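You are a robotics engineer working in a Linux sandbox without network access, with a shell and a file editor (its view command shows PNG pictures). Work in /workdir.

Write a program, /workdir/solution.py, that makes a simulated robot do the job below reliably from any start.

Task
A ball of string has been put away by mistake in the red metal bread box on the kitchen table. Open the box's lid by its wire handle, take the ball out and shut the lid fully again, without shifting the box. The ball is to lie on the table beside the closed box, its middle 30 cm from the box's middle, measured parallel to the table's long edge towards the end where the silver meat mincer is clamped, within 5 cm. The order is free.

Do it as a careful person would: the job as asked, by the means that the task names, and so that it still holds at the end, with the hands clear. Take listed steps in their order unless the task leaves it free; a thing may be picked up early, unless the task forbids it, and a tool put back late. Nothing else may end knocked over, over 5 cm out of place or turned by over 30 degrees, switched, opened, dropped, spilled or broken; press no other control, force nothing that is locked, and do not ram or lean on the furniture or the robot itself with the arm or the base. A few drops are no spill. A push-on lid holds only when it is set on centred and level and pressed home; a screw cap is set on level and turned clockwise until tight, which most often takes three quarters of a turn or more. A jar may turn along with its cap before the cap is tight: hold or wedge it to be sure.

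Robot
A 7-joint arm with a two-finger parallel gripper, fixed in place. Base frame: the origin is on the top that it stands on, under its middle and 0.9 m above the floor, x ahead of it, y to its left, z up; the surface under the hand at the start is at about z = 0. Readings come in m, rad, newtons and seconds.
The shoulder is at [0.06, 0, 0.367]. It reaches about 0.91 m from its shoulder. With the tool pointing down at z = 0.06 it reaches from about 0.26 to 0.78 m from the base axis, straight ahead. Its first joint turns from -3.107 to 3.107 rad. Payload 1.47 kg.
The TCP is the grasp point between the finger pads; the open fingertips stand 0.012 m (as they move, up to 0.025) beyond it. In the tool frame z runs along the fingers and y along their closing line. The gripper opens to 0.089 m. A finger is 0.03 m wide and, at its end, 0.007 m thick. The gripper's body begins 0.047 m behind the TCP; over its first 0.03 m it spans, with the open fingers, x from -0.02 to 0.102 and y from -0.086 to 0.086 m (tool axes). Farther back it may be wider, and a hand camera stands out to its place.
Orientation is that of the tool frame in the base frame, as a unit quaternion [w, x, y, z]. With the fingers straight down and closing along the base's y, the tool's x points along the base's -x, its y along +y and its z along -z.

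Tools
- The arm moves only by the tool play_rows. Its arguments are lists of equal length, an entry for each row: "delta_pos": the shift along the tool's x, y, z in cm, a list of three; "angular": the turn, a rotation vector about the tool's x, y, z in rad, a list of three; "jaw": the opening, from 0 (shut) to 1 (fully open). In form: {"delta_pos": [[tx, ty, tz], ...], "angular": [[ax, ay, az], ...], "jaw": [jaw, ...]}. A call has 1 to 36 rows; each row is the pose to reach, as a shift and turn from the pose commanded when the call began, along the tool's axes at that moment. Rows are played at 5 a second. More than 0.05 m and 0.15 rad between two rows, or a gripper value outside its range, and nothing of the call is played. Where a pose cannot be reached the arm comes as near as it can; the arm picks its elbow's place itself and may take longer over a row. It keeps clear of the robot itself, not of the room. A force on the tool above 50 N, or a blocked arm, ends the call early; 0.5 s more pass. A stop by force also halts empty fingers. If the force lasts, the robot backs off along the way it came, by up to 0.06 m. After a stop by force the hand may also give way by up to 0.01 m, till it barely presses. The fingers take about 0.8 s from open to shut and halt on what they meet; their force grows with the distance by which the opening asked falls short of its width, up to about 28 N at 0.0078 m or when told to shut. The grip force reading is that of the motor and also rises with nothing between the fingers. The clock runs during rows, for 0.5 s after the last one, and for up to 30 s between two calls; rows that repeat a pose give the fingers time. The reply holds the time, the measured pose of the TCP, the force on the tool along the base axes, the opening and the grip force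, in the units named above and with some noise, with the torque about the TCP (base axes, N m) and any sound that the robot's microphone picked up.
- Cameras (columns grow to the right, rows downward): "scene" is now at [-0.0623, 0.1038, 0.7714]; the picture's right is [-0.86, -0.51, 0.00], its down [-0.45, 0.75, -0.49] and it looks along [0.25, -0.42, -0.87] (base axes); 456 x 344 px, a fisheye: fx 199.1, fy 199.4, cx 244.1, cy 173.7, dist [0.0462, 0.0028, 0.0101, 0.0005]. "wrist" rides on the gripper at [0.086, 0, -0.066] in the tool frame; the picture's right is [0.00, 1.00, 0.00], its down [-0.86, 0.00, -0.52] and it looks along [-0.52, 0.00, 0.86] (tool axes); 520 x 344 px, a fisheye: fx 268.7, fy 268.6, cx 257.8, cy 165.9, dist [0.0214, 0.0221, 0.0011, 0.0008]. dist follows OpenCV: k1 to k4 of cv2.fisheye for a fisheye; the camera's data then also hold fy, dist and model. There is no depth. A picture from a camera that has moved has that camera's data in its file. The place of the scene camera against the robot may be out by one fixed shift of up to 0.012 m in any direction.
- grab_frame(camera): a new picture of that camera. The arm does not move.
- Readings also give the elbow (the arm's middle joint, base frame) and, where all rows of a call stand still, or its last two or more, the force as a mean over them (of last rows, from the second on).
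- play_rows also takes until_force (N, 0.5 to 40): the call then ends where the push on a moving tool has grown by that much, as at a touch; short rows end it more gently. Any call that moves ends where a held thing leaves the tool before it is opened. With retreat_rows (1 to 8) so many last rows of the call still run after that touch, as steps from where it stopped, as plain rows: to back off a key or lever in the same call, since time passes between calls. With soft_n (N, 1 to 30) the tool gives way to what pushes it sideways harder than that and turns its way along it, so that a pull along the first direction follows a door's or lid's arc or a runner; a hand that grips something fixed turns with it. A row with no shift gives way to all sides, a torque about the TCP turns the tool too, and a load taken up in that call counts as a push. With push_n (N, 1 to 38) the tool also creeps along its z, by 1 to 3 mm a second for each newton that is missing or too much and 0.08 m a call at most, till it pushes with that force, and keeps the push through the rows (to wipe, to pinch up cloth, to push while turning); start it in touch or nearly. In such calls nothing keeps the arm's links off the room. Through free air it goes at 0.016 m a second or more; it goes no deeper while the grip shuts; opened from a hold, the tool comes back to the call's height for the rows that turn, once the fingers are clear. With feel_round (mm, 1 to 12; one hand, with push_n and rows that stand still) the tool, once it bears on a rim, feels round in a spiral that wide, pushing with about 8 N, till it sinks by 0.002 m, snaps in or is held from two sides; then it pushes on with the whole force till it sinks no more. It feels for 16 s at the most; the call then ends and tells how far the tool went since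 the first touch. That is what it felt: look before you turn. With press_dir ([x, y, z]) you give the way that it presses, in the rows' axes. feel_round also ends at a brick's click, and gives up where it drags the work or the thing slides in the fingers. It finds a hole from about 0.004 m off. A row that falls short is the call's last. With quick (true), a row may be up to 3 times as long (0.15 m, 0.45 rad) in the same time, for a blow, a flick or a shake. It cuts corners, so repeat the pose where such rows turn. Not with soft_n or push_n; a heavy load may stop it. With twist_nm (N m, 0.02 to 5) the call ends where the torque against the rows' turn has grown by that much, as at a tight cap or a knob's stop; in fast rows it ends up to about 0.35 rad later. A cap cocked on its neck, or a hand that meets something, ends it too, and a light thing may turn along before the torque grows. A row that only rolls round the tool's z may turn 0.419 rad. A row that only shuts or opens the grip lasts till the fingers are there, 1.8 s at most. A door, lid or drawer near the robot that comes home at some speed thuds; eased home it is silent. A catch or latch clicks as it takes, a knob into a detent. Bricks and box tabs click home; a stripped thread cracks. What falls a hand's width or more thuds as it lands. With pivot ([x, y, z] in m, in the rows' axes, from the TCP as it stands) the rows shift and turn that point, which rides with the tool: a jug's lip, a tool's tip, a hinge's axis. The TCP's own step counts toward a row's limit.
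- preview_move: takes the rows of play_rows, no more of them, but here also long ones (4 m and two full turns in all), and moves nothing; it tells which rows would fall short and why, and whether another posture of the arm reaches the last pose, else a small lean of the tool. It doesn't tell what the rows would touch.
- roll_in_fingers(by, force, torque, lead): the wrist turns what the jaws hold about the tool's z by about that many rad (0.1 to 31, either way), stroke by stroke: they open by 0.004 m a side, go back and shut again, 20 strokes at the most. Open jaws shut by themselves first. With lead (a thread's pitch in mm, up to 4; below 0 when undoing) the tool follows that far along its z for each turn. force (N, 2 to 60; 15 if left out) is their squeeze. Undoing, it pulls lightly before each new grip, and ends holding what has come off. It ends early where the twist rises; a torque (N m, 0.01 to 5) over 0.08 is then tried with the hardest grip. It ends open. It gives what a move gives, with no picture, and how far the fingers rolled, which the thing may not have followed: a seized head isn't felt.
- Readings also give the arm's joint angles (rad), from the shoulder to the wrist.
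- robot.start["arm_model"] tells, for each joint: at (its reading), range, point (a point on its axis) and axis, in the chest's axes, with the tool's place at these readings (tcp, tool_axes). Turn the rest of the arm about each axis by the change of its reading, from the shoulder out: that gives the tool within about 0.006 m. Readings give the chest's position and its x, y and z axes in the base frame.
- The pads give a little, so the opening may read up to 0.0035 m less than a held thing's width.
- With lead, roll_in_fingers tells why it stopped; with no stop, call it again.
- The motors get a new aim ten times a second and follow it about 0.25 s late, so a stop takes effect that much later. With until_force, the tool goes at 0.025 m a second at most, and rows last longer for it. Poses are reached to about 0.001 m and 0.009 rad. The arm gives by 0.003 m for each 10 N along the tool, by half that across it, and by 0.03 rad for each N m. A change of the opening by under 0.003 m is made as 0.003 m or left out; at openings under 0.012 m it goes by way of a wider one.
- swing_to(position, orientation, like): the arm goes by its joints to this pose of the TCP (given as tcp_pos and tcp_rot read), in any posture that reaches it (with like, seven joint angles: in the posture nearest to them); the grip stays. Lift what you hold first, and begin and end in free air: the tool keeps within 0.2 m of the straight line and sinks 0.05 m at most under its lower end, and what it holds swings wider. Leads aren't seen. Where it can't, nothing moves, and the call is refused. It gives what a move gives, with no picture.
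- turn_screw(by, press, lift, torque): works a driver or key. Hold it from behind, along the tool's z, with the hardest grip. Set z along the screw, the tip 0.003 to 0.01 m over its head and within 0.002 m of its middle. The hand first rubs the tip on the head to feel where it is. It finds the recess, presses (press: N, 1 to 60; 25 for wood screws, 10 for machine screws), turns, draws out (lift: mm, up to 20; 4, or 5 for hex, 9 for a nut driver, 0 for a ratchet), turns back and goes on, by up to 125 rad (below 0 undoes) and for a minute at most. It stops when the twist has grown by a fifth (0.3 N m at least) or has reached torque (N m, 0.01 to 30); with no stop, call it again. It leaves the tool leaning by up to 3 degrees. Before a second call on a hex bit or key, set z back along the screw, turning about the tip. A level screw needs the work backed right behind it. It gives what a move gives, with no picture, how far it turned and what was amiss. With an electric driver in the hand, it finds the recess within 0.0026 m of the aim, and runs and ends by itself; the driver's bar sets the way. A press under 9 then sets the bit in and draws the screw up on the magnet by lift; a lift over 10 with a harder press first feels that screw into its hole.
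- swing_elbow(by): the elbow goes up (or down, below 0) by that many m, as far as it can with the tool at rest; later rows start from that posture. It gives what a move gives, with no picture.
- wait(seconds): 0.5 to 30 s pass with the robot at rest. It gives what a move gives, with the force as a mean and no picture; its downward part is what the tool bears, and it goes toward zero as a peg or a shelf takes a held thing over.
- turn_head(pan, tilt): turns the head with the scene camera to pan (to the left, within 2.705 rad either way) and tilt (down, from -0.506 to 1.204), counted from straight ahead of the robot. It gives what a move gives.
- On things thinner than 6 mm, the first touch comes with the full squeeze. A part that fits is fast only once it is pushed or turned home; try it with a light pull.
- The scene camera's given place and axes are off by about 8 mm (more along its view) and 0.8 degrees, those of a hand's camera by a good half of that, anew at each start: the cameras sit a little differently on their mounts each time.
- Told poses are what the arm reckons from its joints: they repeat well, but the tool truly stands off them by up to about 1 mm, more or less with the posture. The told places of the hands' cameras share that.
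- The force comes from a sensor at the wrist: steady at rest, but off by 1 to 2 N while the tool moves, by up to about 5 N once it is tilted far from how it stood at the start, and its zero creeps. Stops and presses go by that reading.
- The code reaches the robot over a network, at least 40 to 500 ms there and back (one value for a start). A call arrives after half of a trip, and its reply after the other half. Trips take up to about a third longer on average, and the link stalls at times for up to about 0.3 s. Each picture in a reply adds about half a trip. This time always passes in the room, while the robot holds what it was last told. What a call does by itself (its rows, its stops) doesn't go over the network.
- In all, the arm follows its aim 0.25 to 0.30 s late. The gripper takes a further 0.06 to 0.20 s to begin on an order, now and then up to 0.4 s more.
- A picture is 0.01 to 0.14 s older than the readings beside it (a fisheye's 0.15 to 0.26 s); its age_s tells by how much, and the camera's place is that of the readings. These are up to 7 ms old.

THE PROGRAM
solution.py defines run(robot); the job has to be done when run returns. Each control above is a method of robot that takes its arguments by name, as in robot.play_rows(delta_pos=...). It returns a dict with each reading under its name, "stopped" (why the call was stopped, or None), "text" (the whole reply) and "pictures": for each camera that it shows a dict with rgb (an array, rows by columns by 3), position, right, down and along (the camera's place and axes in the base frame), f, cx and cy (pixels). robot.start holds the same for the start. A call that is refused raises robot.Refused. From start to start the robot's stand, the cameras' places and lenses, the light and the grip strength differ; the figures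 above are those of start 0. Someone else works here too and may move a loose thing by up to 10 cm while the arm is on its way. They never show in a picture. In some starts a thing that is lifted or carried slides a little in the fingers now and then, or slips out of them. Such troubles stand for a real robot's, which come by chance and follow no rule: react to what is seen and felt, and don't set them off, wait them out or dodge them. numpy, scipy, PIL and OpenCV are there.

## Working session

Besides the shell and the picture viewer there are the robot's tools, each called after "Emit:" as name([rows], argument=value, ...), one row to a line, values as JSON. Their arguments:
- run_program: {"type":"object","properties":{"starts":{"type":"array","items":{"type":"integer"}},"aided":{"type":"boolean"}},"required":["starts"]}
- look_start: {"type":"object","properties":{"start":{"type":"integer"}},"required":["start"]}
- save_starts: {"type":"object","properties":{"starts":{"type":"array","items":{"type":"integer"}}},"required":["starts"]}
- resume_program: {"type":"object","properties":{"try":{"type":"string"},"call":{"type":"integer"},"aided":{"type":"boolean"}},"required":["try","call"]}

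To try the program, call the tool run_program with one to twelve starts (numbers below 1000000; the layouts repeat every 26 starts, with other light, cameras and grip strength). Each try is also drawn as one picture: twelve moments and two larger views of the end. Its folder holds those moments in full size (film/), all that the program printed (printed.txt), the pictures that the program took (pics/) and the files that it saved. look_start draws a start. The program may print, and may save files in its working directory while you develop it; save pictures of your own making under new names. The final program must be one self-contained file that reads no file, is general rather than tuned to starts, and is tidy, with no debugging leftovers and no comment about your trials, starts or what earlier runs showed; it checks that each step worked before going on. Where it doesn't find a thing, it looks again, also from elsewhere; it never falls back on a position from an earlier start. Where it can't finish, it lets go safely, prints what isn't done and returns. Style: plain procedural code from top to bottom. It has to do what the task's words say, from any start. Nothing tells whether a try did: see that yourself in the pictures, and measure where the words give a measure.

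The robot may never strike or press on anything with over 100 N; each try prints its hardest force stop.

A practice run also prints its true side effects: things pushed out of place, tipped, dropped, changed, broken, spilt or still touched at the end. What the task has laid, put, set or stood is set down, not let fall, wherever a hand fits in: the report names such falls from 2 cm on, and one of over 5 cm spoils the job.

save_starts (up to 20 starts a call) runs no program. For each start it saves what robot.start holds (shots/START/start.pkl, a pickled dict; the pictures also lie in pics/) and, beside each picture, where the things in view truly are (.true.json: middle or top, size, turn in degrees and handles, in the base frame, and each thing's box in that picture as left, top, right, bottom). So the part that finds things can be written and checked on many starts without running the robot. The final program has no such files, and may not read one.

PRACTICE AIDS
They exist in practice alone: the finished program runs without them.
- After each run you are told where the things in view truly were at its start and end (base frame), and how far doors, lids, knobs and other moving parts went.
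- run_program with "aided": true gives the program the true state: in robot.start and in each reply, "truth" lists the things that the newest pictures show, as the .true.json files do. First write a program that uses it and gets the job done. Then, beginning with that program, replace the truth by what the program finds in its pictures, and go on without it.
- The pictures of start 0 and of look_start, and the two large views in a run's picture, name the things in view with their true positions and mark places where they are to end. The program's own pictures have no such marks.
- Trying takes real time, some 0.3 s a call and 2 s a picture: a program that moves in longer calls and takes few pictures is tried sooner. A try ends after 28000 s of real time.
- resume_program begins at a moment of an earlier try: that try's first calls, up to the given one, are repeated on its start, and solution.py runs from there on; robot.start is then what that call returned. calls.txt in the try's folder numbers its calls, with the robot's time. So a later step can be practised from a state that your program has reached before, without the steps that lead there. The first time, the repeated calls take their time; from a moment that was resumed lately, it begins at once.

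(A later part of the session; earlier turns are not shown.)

View /workdir/start0/pics/000_scene.png

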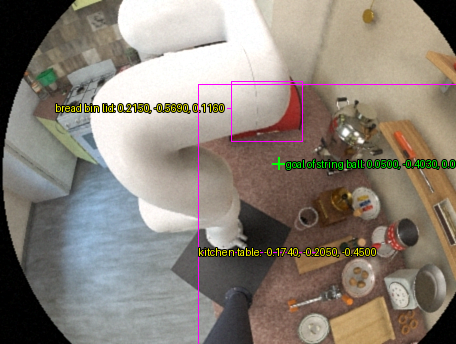

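View /workdir/start0/pics/000_wrist.png

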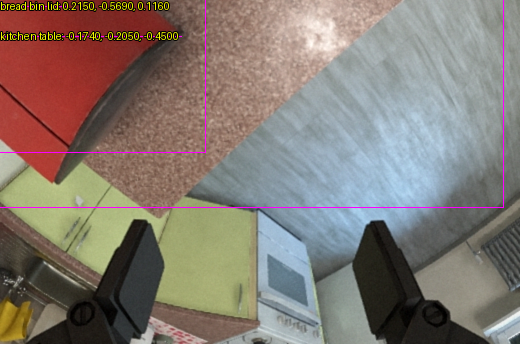

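Emit:
run_program(starts=[104,105,106,107,108,109,110,111,112,113,114,115])

```text
start 104: the program ran to its end; ended at 140 s after 58 calls; force stops 0; side effects: none; picture: runs/014_start104/film.png
truly, at the start (base frame, m): bread bin lid middle [0.215, -0.569, 0.116], turned to -0.0 degrees (shut 0.0, open 78.0); kitchen table middle [-0.174, -0.205, -0.45], turned -135.0 degrees; samovar tap middle [-0.097, -0.479, 0.178], turned to 0.0 degrees (shut 0.0, open 90.0); bread bin middle [0.262, -0.616, 0.093], turned -135.0 degrees; samovar lid middle [-0.191, -0.573, 0.319], turned 135.0 degrees
truly, at the end (base frame, m): bread bin lid middle [0.215, -0.569, 0.116], turned to -0.0 degrees (shut 0.0, open 78.0); string ball middle [0.044, -0.393, 0.026], turned -135.0 degrees; kitchen table middle [-0.174, -0.205, -0.45], turned -135.0 degrees; samovar tap middle [-0.097, -0.479, 0.178], turned to 0.0 degrees (shut 0.0, open 90.0); samovar lid middle [-0.191, -0.573, 0.319], turned 135.0 degrees; electric samovar middle [-0.165, -0.547, 0.15], turned 135.0 degrees; samovar switch middle [-0.126, -0.637, 0.042], turned to -12.0 degrees (shut -12.0, open 12.0); bread bin middle [0.262, -0.616, 0.093], turned -135.0 degrees; coffee mill crank middle [-0.29, -0.276, 0.181], turned to -0.0 degrees (shut 0.0, open 360.0); coffee bean glass middle [-0.17, -0.198, 0.053], turned -135.0 degrees; coffee mill middle [-0.254, -0.311, 0.075], turned 135.0 degrees; coffee mill drawer middle [-0.249, -0.306, 0.026], slid to -0.0 (shut 0.0, open 0.082); piezo gas lighter middle [-0.379, -0.411, 0.38], turned 135.0 degrees
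truly, parts that move: bread bin lid turns from 0 (shut) to 78 (open) degrees: -0 at the start, -0 to 77.1 on the way, -0 at the end; samovar tap turns from 0 (shut) to 90 (open) degrees: 0 at the start, 0 to 0 on the way, 0 at the end; clock pendulum turns from -20 (shut) to 20 (open) degrees: 0 at the start, 0 to 0 on the way, 0 at the end; samovar switch turns from -12 (shut) to 12 (open) degrees: -12 at the start, -12 to -12 on the way, -12 at the end; coffee mill drawer slides from 0 (shut) to 82 (open) mm: -0 at the start, -0 to -0 on the way, -0 at the end; coffee mill crank turns from 0 (shut) to 360 (open) degrees: -0 at the start, -0 to -0 on the way, -0 at the end
Done: the ball lies at its place and the lid is shut.

start 105: the program ran to its end; ended at 131 s after 58 calls; force stops 0; side effects: none; picture: runs/014_start105/film.png
truly, at the start (base frame, m): bread bin lid middle [0.321, -0.604, 0.116], turned to -0.0 degrees (shut 0.0, open 78.0); kitchen table middle [-0.068, -0.241, -0.45], turned -135.0 degrees
truly, at the end (base frame, m): bread bin lid middle [0.321, -0.604, 0.116], turned to -0.0 degrees (shut 0.0, open 78.0); string ball middle [0.154, -0.442, 0.026], turned -135.0 degrees; kitchen table middle [-0.068, -0.241, -0.45], turned -135.0 degrees; samovar tap middle [0.008, -0.515, 0.178], turned to 0.0 degrees (shut 0.0, open 90.0); samovar lid middle [-0.085, -0.608, 0.319], turned 135.0 degrees; electric samovar middle [-0.059, -0.583, 0.15], turned 135.0 degrees; samovar switch middle [-0.021, -0.672, 0.042], turned to -12.0 degrees (shut -12.0, open 12.0); bread bin middle [0.368, -0.651, 0.093], turned -135.0 degrees; coffee bean glass middle [-0.064, -0.233, 0.053], turned -135.0 degrees; coffee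 mill middle [-0.148, -0.346, 0.075], turned 135.0 degrees; coffee mill drawer middle [-0.143, -0.341, 0.026], slid to -0.0 (shut 0.0, open 0.082)
truly, parts that move: bread bin lid turns from 0 (shut) to 78 (open) degrees: -0 at the start, -0 to 76.6 on the way, -0 at the end; samovar tap turns from 0 (shut) to 90 (open) degrees: 0 at the start, 0 to 0 on the way, 0 at the end; samovar switch turns from -12 (shut) to 12 (open) degrees: -12 at the start, -12 to -12 on the way, -12 at the end; coffee mill drawer slides from 0 (shut) to 82 (open) mm: -0 at the start, -0 to -0 on the way, -0 at the end
Done: the ball lies at its place and the lid is shut.

start 106: the program ran to its end; ended at 137 s after 60 calls; force stops 0; side effects: none; picture: runs/014_start106/film.png
truly, at the start (base frame, m): bread bin lid middle [0.286, -0.569, 0.116], turned to -0.0 degrees (shut 0.0, open 78.0); kitchen table middle [-0.104, -0.205, -0.45], turned -135.0 degrees
truly, at the end (base frame, m): bread bin lid middle [0.286, -0.569, 0.116], turned to -0.0 degrees (shut 0.0, open 78.0); string ball middle [0.112, -0.4, 0.026], turned -135.0 degrees; kitchen table middle [-0.104, -0.205, -0.45], turned -135.0 degrees; samovar tap middle [-0.027, -0.479, 0.178], turned to 0.0 degrees (shut 0.0, open 90.0); samovar lid middle [-0.12, -0.573, 0.319], turned 135.0 degrees; electric samovar middle [-0.095, -0.547, 0.15], turned 135.0 degrees; samovar switch middle [-0.056, -0.637, 0.042], turned to -12.0 degrees (shut -12.0, open 12.0); bread bin middle [0.333, -0.616, 0.093], turned -135.0 degrees; coffee bean glass middle [-0.099, -0.198, 0.053], turned -135.0 degrees; coffee mill middle [-0.184, -0.311, 0.075], turned 135.0 degrees; coffee mill drawer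 middle [-0.179, -0.306, 0.026], slid to -0.0 (shut 0.0, open 0.082)
truly, parts that move: bread bin lid turns from 0 (shut) to 78 (open) degrees: -0 at the start, -0 to 77 on the way, -0 at the end; samovar tap turns from 0 (shut) to 90 (open) degrees: 0 at the start, 0 to 0 on the way, 0 at the end; samovar switch turns from -12 (shut) to 12 (open) degrees: -12 at the start, -12 to -12 on the way, -12 at the end; coffee mill drawer slides from 0 (shut) to 82 (open) mm: -0 at the start, -0 to -0 on the way, -0 at the end
Done: the ball lies at its place and the lid is shut.

start 107: the program ran to its end; ended at 146 s after 58 calls; force stops 0; side effects: none; picture: runs/014_start107/film.png
truly, at the start (base frame, m): bread bin lid middle [0.215, -0.569, 0.116], turned to -0.0 degrees (shut 0.0, open 78.0); kitchen table middle [-0.174, -0.205, -0.45], turned -135.0 degrees; samovar lid middle [-0.191, -0.573, 0.319], turned 135.0 degrees; lighter trigger middle [-0.345, -0.418, 0.38], slid to -0.0 (shut 0.0, open 0.007); piezo gas lighter middle [-0.379, -0.411, 0.38], turned 135.0 degrees; samovar tap middle [-0.097, -0.479, 0.178], turned to 0.0 degrees (shut 0.0, open 90.0); coffee mill crank middle [-0.29, -0.276, 0.181], turned to -0.0 degrees (shut 0.0, open 360.0); electric samovar middle [-0.165, -0.547, 0.15], turned 135.0 degrees; coffee mill middle [-0.254, -0.311, 0.075], turned 135.0 degrees; coffee mill drawer middle [-0.249, -0.306, 0.026], slid to -0.0 (shut 0.0, open 0.082); nutcracker lever middle [-0.358, -0.174, 0.163], turned to 0.2 degrees (shut 0.0, open 66.0); long match middle [-0.531, -0.267, 0.377], turned 135.0 degrees; long match box middle [-0.535, -0.272, 0.381], turned 135.0 degrees; coffee bean glass middle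 [-0.17, -0.198, 0.053], turned -135.0 degrees; long match middle [-0.539, -0.276, 0.377], turned 135.0 degrees; long match middle [-0.548, -0.284, 0.377], turned 135.0 degrees
truly, at the end (base frame, m): bread bin lid middle [0.215, -0.569, 0.116], turned to -0.0 degrees (shut 0.0, open 78.0); string ball middle [0.045, -0.393, 0.026], turned -135.0 degrees; kitchen table middle [-0.174, -0.205, -0.45], turned -135.0 degrees; samovar tap middle [-0.097, -0.479, 0.178], turned to 0.0 degrees (shut 0.0, open 90.0); samovar lid middle [-0.191, -0.573, 0.319], turned 135.0 degrees; electric samovar middle [-0.165, -0.547, 0.15], turned 135.0 degrees; samovar switch middle [-0.126, -0.637, 0.042], turned to -12.0 degrees (shut -12.0, open 12.0); bread bin middle [0.262, -0.616, 0.093], turned -135.0 degrees; coffee mill crank middle [-0.29, -0.276, 0.181], turned to -0.0 degrees (shut 0.0, open 360.0); coffee bean glass middle [-0.17, -0.198, 0.053], turned -135.0 degrees; coffee mill middle [-0.254, -0.311, 0.075], turned 135.0 degrees; coffee mill drawer middle [-0.249, -0.306, 0.026], slid to -0.0 (shut 0.0, open 0.082); lighter trigger middle [-0.345, -0.418, 0.38], slid to -0.0 (shut 0.0, open 0.007); piezo gas lighter middle [-0.379, -0.411, 0.38], turned 135.0 degrees
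truly, parts that move: bread bin lid turns from 0 (shut) to 78 (open) degrees: -0 at the start, -0 to 77.3 on the way, -0 at the end; lighter trigger slides from 0 (shut) to 7 (open) mm: -0 at the start, -0 to -0 on the way, -0 at the end; samovar tap turns from 0 (shut) to 90 (open) degrees: 0 at the start, 0 to 0 on the way, 0 at the end; coffee mill crank turns from 0 (shut) to 360 (open) degrees: -0 at the start, -0 to -0 on the way, -0 at the end; coffee mill drawer slides from 0 (shut) to 82 (open) mm: -0 at the start, -0 to -0 on the way, -0 at the end; nutcracker lever turns from 0 (shut) to 66 (open) degrees: 0.2 at the start, 0.2 to 0.2 on the way, 0.2 at the end; samovar switch turns from -12 (shut) to 12 (open) degrees: -12 at the start, -12 to -12 on the way, -12 at the end
Done: the ball lies at its place and the lid is shut.

start 108: the program ran to its end; ended at 130 s after 60 calls; force stops 0; side effects: none; picture: runs/014_start108/film.png
truly, at the start (base frame, m): bread bin lid middle [0.322, -0.604, 0.116], turned to -0.0 degrees (shut 0.0, open 78.0); kitchen table middle [-0.068, -0.241, -0.45], turned -135.0 degrees
truly, at the end (base frame, m): bread bin lid middle [0.322, -0.604, 0.116], turned to -0.0 degrees (shut 0.0, open 78.0); string ball middle [0.149, -0.43, 0.026], turned -135.0 degrees; kitchen table middle [-0.068, -0.241, -0.45], turned -135.0 degrees; samovar tap middle [0.009, -0.515, 0.178], turned to 0.0 degrees (shut 0.0, open 90.0); samovar lid middle [-0.085, -0.608, 0.319], turned 135.0 degrees; electric samovar middle [-0.059, -0.583, 0.15], turned 135.0 degrees; samovar switch middle [-0.02, -0.672, 0.042], turned to -12.0 degrees (shut -12.0, open 12.0); bread bin middle [0.369, -0.651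, 0.093], turned -135.0 degrees; coffee bean glass middle [-0.064, -0.233, 0.053], turned -135.0 degrees; coffee mill middle [-0.148, -0.347, 0.075], turned 135.0 degrees; coffee mill drawer middle [-0.143, -0.341, 0.026], slid to -0.0 (shut 0.0, open 0.082)
truly, parts that move: bread bin lid turns from 0 (shut) to 78 (open) degrees: -0 at the start, -0 to 76.7 on the way, -0 at the end; samovar tap turns from 0 (shut) to 90 (open) degrees: 0 at the start, 0 to 0 on the way, 0 at the end; samovar switch turns from -12 (shut) to 12 (open) degrees: -12 at the start, -12 to -12 on the way, -12 at the end; coffee mill drawer slides from 0 (shut) to 82 (open) mm: -0 at the start, -0 to -0 on the way, -0 at the end
Done: the ball lies at its place and the lid is shut.

start 109: the program ran to its end; ended at 128 s after 60 calls; force stops 0; side effects: none; picture: runs/014_start109/film.png
truly, at the start (base frame, m): bread bin lid middle [0.286, -0.569, 0.116], turned to -0.0 degrees (shut 0.0, open 78.0); kitchen table middle [-0.104, -0.205, -0.45], turned -135.0 degrees; samovar lid middle [-0.12, -0.573, 0.319], turned 135.0 degrees; samovar tap middle [-0.027, -0.479, 0.178], turned to 0.0 degrees (shut 0.0, open 90.0); electric samovar middle [-0.095, -0.547, 0.15], turned 135.0 degrees; coffee mill crank middle [-0.219, -0.276, 0.181], turned to -0.0 degrees (shut 0.0, open 360.0); coffee mill middle [-0.184, -0.311, 0.075], turned 135.0 degrees; coffee bean glass middle [-0.099, -0.198, 0.053], turned -135.0 degrees; nutcracker lever middle [-0.287, -0.174, 0.163], turned to 0.2 degrees (shut 0.0, open 66.0); yellow wrapped sweet middle [-0.314, -0.45, 0.011], turned -137.0 degrees; blue wrapped sweet middle [-0.332, -0.431, 0.011], turned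 -131.0 degrees; sweet dish middle [-0.332, -0.431, 0.011], turned 176.0 degrees; flour canister middle [-0.307, -0.481, 0.735], turned 140.0 degrees; long match box middle [-0.464, -0.272, 0.381], turned 135.0 degrees; red wrapped sweet middle [-0.351, -0.413, 0.011], turned -133.0 degrees
truly, at the end (base frame, m): bread bin lid middle [0.286, -0.569, 0.116], turned to -0.0 degrees (shut 0.0, open 78.0); string ball middle [0.113, -0.398, 0.026], turned -135.0 degrees; kitchen table middle [-0.104, -0.205, -0.45], turned -135.0 degrees; samovar tap middle [-0.027, -0.479, 0.178], turned to 0.0 degrees (shut 0.0, open 90.0); samovar lid middle [-0.12, -0.573, 0.319], turned 135.0 degrees; electric samovar middle [-0.095, -0.547, 0.15], turned 135.0 degrees; samovar switch middle [-0.056, -0.637, 0.042], turned to -12.0 degrees (shut -12.0, open 12.0); bread bin middle [0.333, -0.616, 0.093], turned -135.0 degrees; coffee bean glass middle [-0.099, -0.198, 0.053], turned -135.0 degrees; coffee mill middle [-0.184, -0.311, 0.075], turned 135.0 degrees; coffee mill drawer middle [-0.179, -0.306, 0.026], slid to -0.0 (shut 0.0, open 0.082)
truly, parts that move: bread bin lid turns from 0 (shut) to 78 (open) degrees: -0 at the start, -0 to 77 on the way, -0 at the end; samovar tap turns from 0 (shut) to 90 (open) degrees: 0 at the start, 0 to 0 on the way, 0 at the end; coffee mill crank turns from 0 (shut) to 360 (open) degrees: -0 at the start, -0 to -0 on the way, -0 at the end; nutcracker lever turns from 0 (shut) to 66 (open) degrees: 0.2 at the start, 0.2 to 0.2 on the way, 0.2 at the end; clock pendulum turns from -20 (shut) to 20 (open) degrees: 0 at the start, 0 to 0 on the way, 0 at the end; samovar switch turns from -12 (shut) to 12 (open) degrees: -12 at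 the start, -12 to -12 on the way, -12 at the end; coffee mill drawer slides from 0 (shut) to 82 (open) mm: -0 at the start, -0 to -0 on the way, -0 at the end
Done: the ball lies at its place and the lid is shut.

start 110: the program ran to its end; ended at 132 s after 60 calls; force stops 0; side effects: none; picture: runs/014_start110/film.png
truly, at the start (base frame, m): bread bin lid middle [0.215, -0.569, 0.116], turned to -0.0 degrees (shut 0.0, open 78.0); kitchen table middle [-0.174, -0.205, -0.45], turned -135.0 degrees; samovar tap middle [-0.098, -0.479, 0.178], turned to 0.0 degrees (shut 0.0, open 90.0)
truly, at the end (base frame, m): bread bin lid middle [0.215, -0.569, 0.116], turned to -0.0 degrees (shut 0.0, open 78.0); string ball middle [0.044, -0.395, 0.026], turned -135.0 degrees; kitchen table middle [-0.174, -0.205, -0.45], turned -135.0 degrees; samovar tap middle [-0.098, -0.479, 0.178], turned to 0.0 degrees (shut 0.0, open 90.0); samovar lid middle [-0.191, -0.573, 0.319], turned 135.0 degrees; electric samovar middle [-0.166, -0.547, 0.15], turned 135.0 degrees; samovar switch middle [-0.127, -0.637, 0.042], turned to -12.0 degrees (shut -12.0, open 12.0); bread bin middle [0.262, -0.616, 0.093], turned -135.0 degrees; coffee mill crank middle [-0.29, -0.276, 0.181], turned to -0.0 degrees (shut 0.0, open 360.0); coffee bean glass middle [-0.17, -0.198, 0.053], turned -135.0 degrees; coffee mill middle [-0.255, -0.311, 0.075], turned 135.0 degrees; coffee mill drawer middle [-0.249, -0.306, 0.026], slid to -0.0 (shut 0.0, open 0.082)
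truly, parts that move: bread bin lid turns from 0 (shut) to 78 (open) degrees: -0 at the start, -0 to 76.9 on the way, -0 at the end; samovar tap turns from 0 (shut) to 90 (open) degrees: 0 at the start, 0 to 0 on the way, 0 at the end; clock pendulum turns from -20 (shut) to 20 (open) degrees: 0 at the start, 0 to 0 on the way, 0 at the end; samovar switch turns from -12 (shut) to 12 (open) degrees: -12 at the start, -12 to -12 on the way, -12 at the end; coffee mill drawer slides from 0 (shut) to 82 (open) mm: -0 at the start, -0 to -0 on the way, -0 at the end; coffee mill crank turns from 0 (shut) to 360 (open) degrees: -0 at the start, -0 to -0 on the way, -0 at the end
Done: the ball lies at its place and the lid is shut.

start 111: the program ran to its end; ended at 146 s after 60 calls; force stops 0; side effects: none; picture: runs/014_start111/film.png
truly, at the start (base frame, m): bread bin lid middle [0.322, -0.604, 0.116], turned to -0.0 degrees (shut 0.0, open 78.0); kitchen table middle [-0.068, -0.241, -0.45], turned -135.0 degrees
truly, at the end (base frame, m): bread bin lid middle [0.322, -0.604, 0.116], turned to -0.0 degrees (shut 0.0, open 78.0); string ball middle [0.148, -0.427, 0.026], turned -145.0 degrees; kitchen table middle [-0.068, -0.241, -0.45], turned -135.0 degrees; samovar tap middle [0.009, -0.515, 0.178], turned to 0.0 degrees (shut 0.0, open 90.0); samovar lid middle [-0.085, -0.608, 0.319], turned 135.0 degrees; electric samovar middle [-0.059, -0.583, 0.15], turned 135.0 degrees; samovar switch middle [-0.02, -0.672, 0.042], turned to -12.0 degrees (shut -12.0, open 12.0); bread bin middle [0.368, -0.651, 0.093], turned -135.0 degrees; coffee mill crank middle [-0.184, -0.311, 0.181], turned to -0.0 degrees (shut 0.0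, open 360.0); coffee bean glass middle [-0.064, -0.233, 0.053], turned -135.0 degrees; coffee mill middle [-0.148, -0.347, 0.075], turned 135.0 degrees; coffee mill drawer middle [-0.143, -0.341, 0.026], slid to -0.0 (shut 0.0, open 0.082)
truly, parts that move: bread bin lid turns from 0 (shut) to 78 (open) degrees: -0 at the start, -0 to 76.9 on the way, -0 at the end; samovar tap turns from 0 (shut) to 90 (open) degrees: 0 at the start, 0 to 0 on the way, 0 at the end; samovar switch turns from -12 (shut) to 12 (open) degrees: -12 at the start, -12 to -12 on the way, -12 at the end; coffee mill drawer slides from 0 (shut) to 82 (open) mm: -0 at the start, -0 to -0 on the way, -0 at the end; coffee mill crank turns from 0 (shut) to 360 (open) degrees: -0 at the start, -0 to -0 on the way, -0 at the end
Done: the ball lies at its place and the lid is shut.

start 112: the program ran to its end; ended at 131 s after 58 calls; force stops 0; side effects: none; picture: runs/014_start112/film.png
truly, at the start (base frame, m): bread bin lid middle [0.286, -0.569, 0.116], turned to -0.0 degrees (shut 0.0, open 78.0); kitchen table middle [-0.104, -0.205, -0.45], turned -135.0 degrees; samovar tap middle [-0.027, -0.479, 0.178], turned to 0.0 degrees (shut 0.0, open 90.0); samovar lid middle [-0.12, -0.573, 0.319], turned 135.0 degrees; coffee mill crank middle [-0.219, -0.276, 0.181], turned to -0.0 degrees (shut 0.0, open 360.0); electric samovar middle [-0.095, -0.547, 0.15], turned 135.0 degrees; coffee bean glass middle [-0.099, -0.198, 0.053], turned -135.0 degrees; coffee mill middle [-0.184, -0.311, 0.075], turned 135.0 degrees
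truly, at the end (base frame, m): bread bin lid middle [0.286, -0.569, 0.116], turned to -0.0 degrees (shut 0.0, open 78.0); string ball middle [0.12, -0.396, 0.026], turned -135.0 degrees; kitchen table middle [-0.104, -0.205, -0.45], turned -135.0 degrees; samovar tap middle [-0.027, -0.479, 0.178], turned to 0.0 degrees (shut 0.0, open 90.0); samovar lid middle [-0.12, -0.573, 0.319], turned 135.0 degrees; electric samovar middle [-0.095, -0.547, 0.15], turned 135.0 degrees; samovar switch middle [-0.056, -0.637, 0.042], turned to -12.0 degrees (shut -12.0, open 12.0); bread bin middle [0.333, -0.616, 0.093], turned -135.0 degrees; coffee bean glass middle [-0.099, -0.198, 0.053], turned -135.0 degrees; coffee mill middle [-0.184, -0.311, 0.075], turned 135.0 degrees; coffee mill drawer middle [-0.179, -0.306, 0.026], slid to -0.0 (shut 0.0, open 0.082)
truly, parts that move: bread bin lid turns from 0 (shut) to 78 (open) degrees: -0 at the start, -0 to 76.6 on the way, -0 at the end; samovar tap turns from 0 (shut) to 90 (open) degrees: 0 at the start, 0 to 0 on the way, 0 at the end; coffee mill crank turns from 0 (shut) to 360 (open) degrees: -0 at the start, -0 to -0 on the way, -0 at the end; nutcracker lever turns from 0 (shut) to 66 (open) degrees: 0.2 at the start, 0.2 to 0.2 on the way, 0.2 at the end; clock pendulum turns from -20 (shut) to 20 (open) degrees: 0 at the start, 0 to 0 on the way, 0 at the end; samovar switch turns from -12 (shut) to 12 (open) degrees: -12 at the start, -12 to -12 on the way, -12 at the end; coffee mill drawer slides from 0 (shut) to 82 (open) mm: -0 at the start, -0 to -0 on the way, -0 at the end
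Done: the ball lies at its place and the lid is shut.

start 113: the program ran to its end; ended at 129 s after 60 calls; force stops 0; side effects: none; picture: runs/014_start113/film.png
truly, at the start (base frame, m): bread bin lid middle [0.215, -0.569, 0.116], turned to -0.0 degrees (shut 0.0, open 78.0); kitchen table middle [-0.174, -0.205, -0.45], turned -135.0 degrees
truly, at the end (base frame, m): bread bin lid middle [0.215, -0.569, 0.116], turned to -0.0 degrees (shut 0.0, open 78.0); string ball middle [0.045, -0.402, 0.026], turned -135.0 degrees; kitchen table middle [-0.174, -0.205, -0.45], turned -135.0 degrees; samovar tap middle [-0.098, -0.479, 0.178], turned to 0.0 degrees (shut 0.0, open 90.0); samovar lid middle [-0.191, -0.573, 0.319], turned 135.0 degrees; electric samovar middle [-0.166, -0.547, 0.15], turned 135.0 degrees; samovar switch middle [-0.127, -0.637, 0.042], turned to -12.0 degrees (shut -12.0, open 12.0); bread bin middle [0.262, -0.616, 0.093], turned -135.0 degrees; coffee mill crank middle [-0.29, -0.276, 0.181], turned to -0.0 degrees (shut 0.0, open 360.0); coffee bean glass middle [-0.17, -0.198, 0.053], turned -135.0 degrees; coffee mill middle [-0.255, -0.311, 0.075], turned 135.0 degrees; coffee mill drawer middle [-0.249, -0.306, 0.026], slid to -0.0 (shut 0.0, open 0.082); lighter trigger middle [-0.345, -0.417, 0.38], slid to -0.0 (shut 0.0, open 0.007); piezo gas lighter middle [-0.379, -0.411, 0.38], turned 135.0 degrees
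truly, parts that move: bread bin lid turns from 0 (shut) to 78 (open) degrees: -0 at the start, -0 to 76.8 on the way, -0 at the end; samovar tap turns from 0 (shut) to 90 (open) degrees: 0 at the start, 0 to 0 on the way, 0 at the end; samovar switch turns from -12 (shut) to 12 (open) degrees: -12 at the start, -12 to -12 on the way, -12 at the end; coffee mill drawer slides from 0 (shut) to 82 (open) mm: -0 at the start, -0 to -0 on the way, -0 at the end; coffee mill crank turns from 0 (shut) to 360 (open) degrees: -0 at the start, -0 to -0 on the way, -0 at the end; lighter trigger slides from 0 (shut) to 7 (open) mm: -0 at the start, -0 to -0 on the way, -0 at the end
Done: the ball lies at its place and the lid is shut.

start 114: the program ran to its end; ended at 136 s after 58 calls; force stops 0; side effects: none; picture: runs/014_start114/film.png
truly, at the start (base frame, m): bread bin lid middle [0.322, -0.604, 0.116], turned to -0.0 degrees (shut 0.0, open 78.0); kitchen table middle [-0.068, -0.241, -0.45], turned -135.0 degrees; samovar tap middle [0.009, -0.515, 0.178], turned to 0.0 degrees (shut 0.0, open 90.0); samovar lid middle [-0.085, -0.608, 0.319], turned 135.0 degrees; coffee mill crank middle [-0.184, -0.311, 0.181], turned to -0.0 degrees (shut 0.0, open 360.0); coffee bean glass middle [-0.064, -0.233, 0.053], turned -135.0 degrees
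truly, at the end (base frame, m): bread bin lid middle [0.322, -0.604, 0.116], turned to -0.0 degrees (shut 0.0, open 78.0); string ball middle [0.15, -0.441, 0.026], turned -135.0 degrees; kitchen table middle [-0.068, -0.241, -0.45], turned -135.0 degrees; samovar tap middle [0.009, -0.515, 0.178], turned to 0.0 degrees (shut 0.0, open 90.0); samovar lid middle [-0.085, -0.608, 0.319], turned 135.0 degrees; electric samovar middle [-0.059, -0.583, 0.15], turned 135.0 degrees; samovar switch middle [-0.02, -0.672, 0.042], turned to -12.0 degrees (shut -12.0, open 12.0); bread bin middle [0.369, -0.651, 0.093], turned -135.0 degrees; coffee bean glass middle [-0.064, -0.233, 0.053], turned -135.0 degrees; coffee mill middle [-0.148, -0.347, 0.075], turned 135.0 degrees; coffee mill drawer middle [-0.143, -0.341, 0.026], slid to -0.0 (shut 0.0, open 0.082); piezo gas lighter middle [-0.273, -0.446, 0.38], turned 135.0 degrees
truly, parts that move: bread bin lid turns from 0 (shut) to 78 (open) degrees: -0 at the start, -0 to 76.6 on the way, -0 at the end; samovar tap turns from 0 (shut) to 90 (open) degrees: 0 at the start, 0 to 0 on the way, 0 at the end; coffee mill crank turns from 0 (shut) to 360 (open) degrees: -0 at the start, -0 to -0 on the way, -0 at the end; samovar switch turns from -12 (shut) to 12 (open) degrees: -12 at the start, -12 to -12 on the way, -12 at the end; coffee mill drawer slides from 0 (shut) to 82 (open) mm: -0 at the start, -0 to -0 on the way, -0 at the end
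Done: the ball lies at its place and the lid is shut.

start 115: the program ran to its end; ended at 145 s after 60 calls; force stops 0; side effects: none; picture: runs/014_start115/film.png
truly, at the start (base frame, m): bread bin lid middle [0.286, -0.569, 0.116], turned to -0.0 degrees (shut 0.0, open 78.0); kitchen table middle [-0.104, -0.205, -0.45], turned -135.0 degrees; samovar lid middle [-0.12, -0.573, 0.319], turned 135.0 degrees; samovar tap middle [-0.027, -0.479, 0.178], turned to 0.0 degrees (shut 0.0, open 90.0); piezo gas lighter middle [-0.308, -0.411, 0.38], turned 135.0 degrees; electric samovar middle [-0.095, -0.547, 0.15], turned 135.0 degrees; coffee mill crank middle [-0.219, -0.276, 0.181], turned to -0.0 degrees (shut 0.0, open 360.0); coffee mill middle [-0.184, -0.311, 0.075], turned 135.0 degrees
truly, at the end (base frame, m): bread bin lid middle [0.286, -0.569, 0.116], turned to -0.0 degrees (shut 0.0, open 78.0); string ball middle [0.114, -0.403, 0.026], turned -130.0 degrees; kitchen table middle [-0.104, -0.205, -0.45], turned -135.0 degrees; samovar tap middle [-0.027, -0.479, 0.178], turned to 0.0 degrees (shut 0.0, open 90.0); samovar lid middle [-0.12, -0.573, 0.319], turned 135.0 degrees; electric samovar middle [-0.095, -0.547, 0.15], turned 135.0 degrees; samovar switch middle [-0.056, -0.637, 0.042], turned to -12.0 degrees (shut -12.0, open 12.0); bread bin middle [0.333, -0.616, 0.093], turned -135.0 degrees; coffee mill crank middle [-0.219, -0.276, 0.181], turned to -0.0 degrees (shut 0.0, open 360.0); coffee bean glass middle [-0.099, -0.198, 0.053], turned -135.0 degrees; coffee mill middle [-0.184, -0.311, 0.075], turned 135.0 degrees; coffee mill drawer middle [-0.178, -0.306, 0.026], slid to -0.0 (shut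 0.0, open 0.082); piezo gas lighter middle [-0.308, -0.411, 0.38], turned 135.0 degrees
truly, parts that move: bread bin lid turns from 0 (shut) to 78 (open) degrees: -0 at the start, -0 to 76.9 on the way, -0 at the end; samovar tap turns from 0 (shut) to 90 (open) degrees: 0 at the start, 0 to 0 on the way, 0 at the end; coffee mill crank turns from 0 (shut) to 360 (open) degrees: -0 at the start, -0 to -0 on the way, -0 at the end; clock pendulum turns from -20 (shut) to 20 (open) degrees: 0 at the start, 0 to 0 on the way, 0 at the end; samovar switch turns from -12 (shut) to 12 (open) degrees: -12 at the start, -12 to -12 on the way, -12 at the end; coffee mill drawer slides from 0 (shut) to 82 (open) mm: -0 at the start, -0 to -0 on the way, -0 at the end
Done: the ball lies at its place and the lid is shut.
```

```bash
cd /workdir && cmp dev/sol.py solution.py && echo same && python - <<'EOF'
import numpy as np
R={104:((.262,-.616),(.044,-.393)),105:((.368,-.651),(.154,-.442)),106:((.333,-.616),(.112,-.4)),107:((.262,-.616),(.045,-.393)),108:((.369,-.651),(.149,-.43)),109:((.333,-.616),(.113,-.398)),110:((.262,-.616),(.044,-.395)),111:((.368,-.651),(.148,-.427)),112:((.333,-.616),(.12,-.396)),113:((.262,-.616),(.045,-.402)),114:((.369,-.651),(.15,-.441)),115:((.333,-.616),(.114,-.403))}
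d=np.array([-1,1])/2**.5;n=np.array([-1,-1])/2**.5
for k,(b,p) in R.items():
    x=np.subtract(p,b);print(k,'along %.3f across %.3f off %.3f'%(x@d,x@n,np.linalg.norm(x-.3*d)))
EOF
cat runs/014_start111/calls.txt | cut -c1-170; python -m pyflakes solution.py 2>&1 | head; awk 'length>120' solution.py | wc -l
```

```text
same
104 along 0.312 across -0.004 off 0.012
105 along 0.299 across 0.004 off 0.004
106 along 0.309 across 0.004 off 0.010
107 along 0.311 across -0.004 off 0.012
108 along 0.312 across -0.001 off 0.012
109 along 0.310 across 0.001 off 0.010
110 along 0.310 across -0.002 off 0.011
111 along 0.314 across -0.003 off 0.014
112 along 0.306 across -0.005 off 0.008
113 along 0.305 across 0.002 off 0.005
114 along 0.303 across 0.006 off 0.007
115 along 0.305 across 0.004 off 0.007
1 1.1 s play_rows
2 5.0 s play_rows
3 5.3 s grab_frame
4 8.2 s play_rows
5 8.6 s grab_frame
6 11.6 s play_rows
7 11.9 s grab_frame
8 15.2 s play_rows
9 15.5 s grab_frame
10 17.6 s play_rows
11 19.6 s swing_to
12 30.6 s play_rows
13 30.9 s grab_frame
14 34.4 s play_rows
15 35.8 s play_rows
16 39.1 s play_rows
17 42.4 s play_rows
18 45.7 s play_rows
19 48.9 s play_rows
20 50.3 s play_rows
21 52.2 s play_rows
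22 54.3 s play_rows
23 58.5 s play_rows
24 58.9 s grab_frame
25 60.4 s swing_to
26 63.2 s play_rows
27 63.5 s grab_frame
28 65.5 s play_rows
29 65.8 s grab_frame
30 71.2 s play_rows
31 71.5 s grab_frame
32 75.3 s play_rows
33 77.3 s play_rows
34 78.8 s play_rows
35 85.0 s play_rows
36 87.0 s play_rows
37 88.8 s play_rows
38 90.8 s play_rows
39 93.5 s play_rows
40 93.8 s grab_frame
41 96.8 s play_rows
42 97.1 s grab_frame
43 101.6 s play_rows
44 103.2 s swing_to
45 112.2 s play_rows
46 112.5 s grab_frame
47 113.9 s play_rows
48 116.3 s play_rows
49 117.7 s play_rows
50 121.0 s play_rows
51 124.3 s play_rows
52 127.5 s play_rows
53 130.6 s play_rows
54 134.5 s play_rows
55 136.0 s play_rows
56 138.0 s play_rows
57 138.4 s grab_frame
58 143.0 s play_rows
59 143.5 s grab_frame
60 145.5 s play_rows
python3.13: No module named pyflakes
0
```

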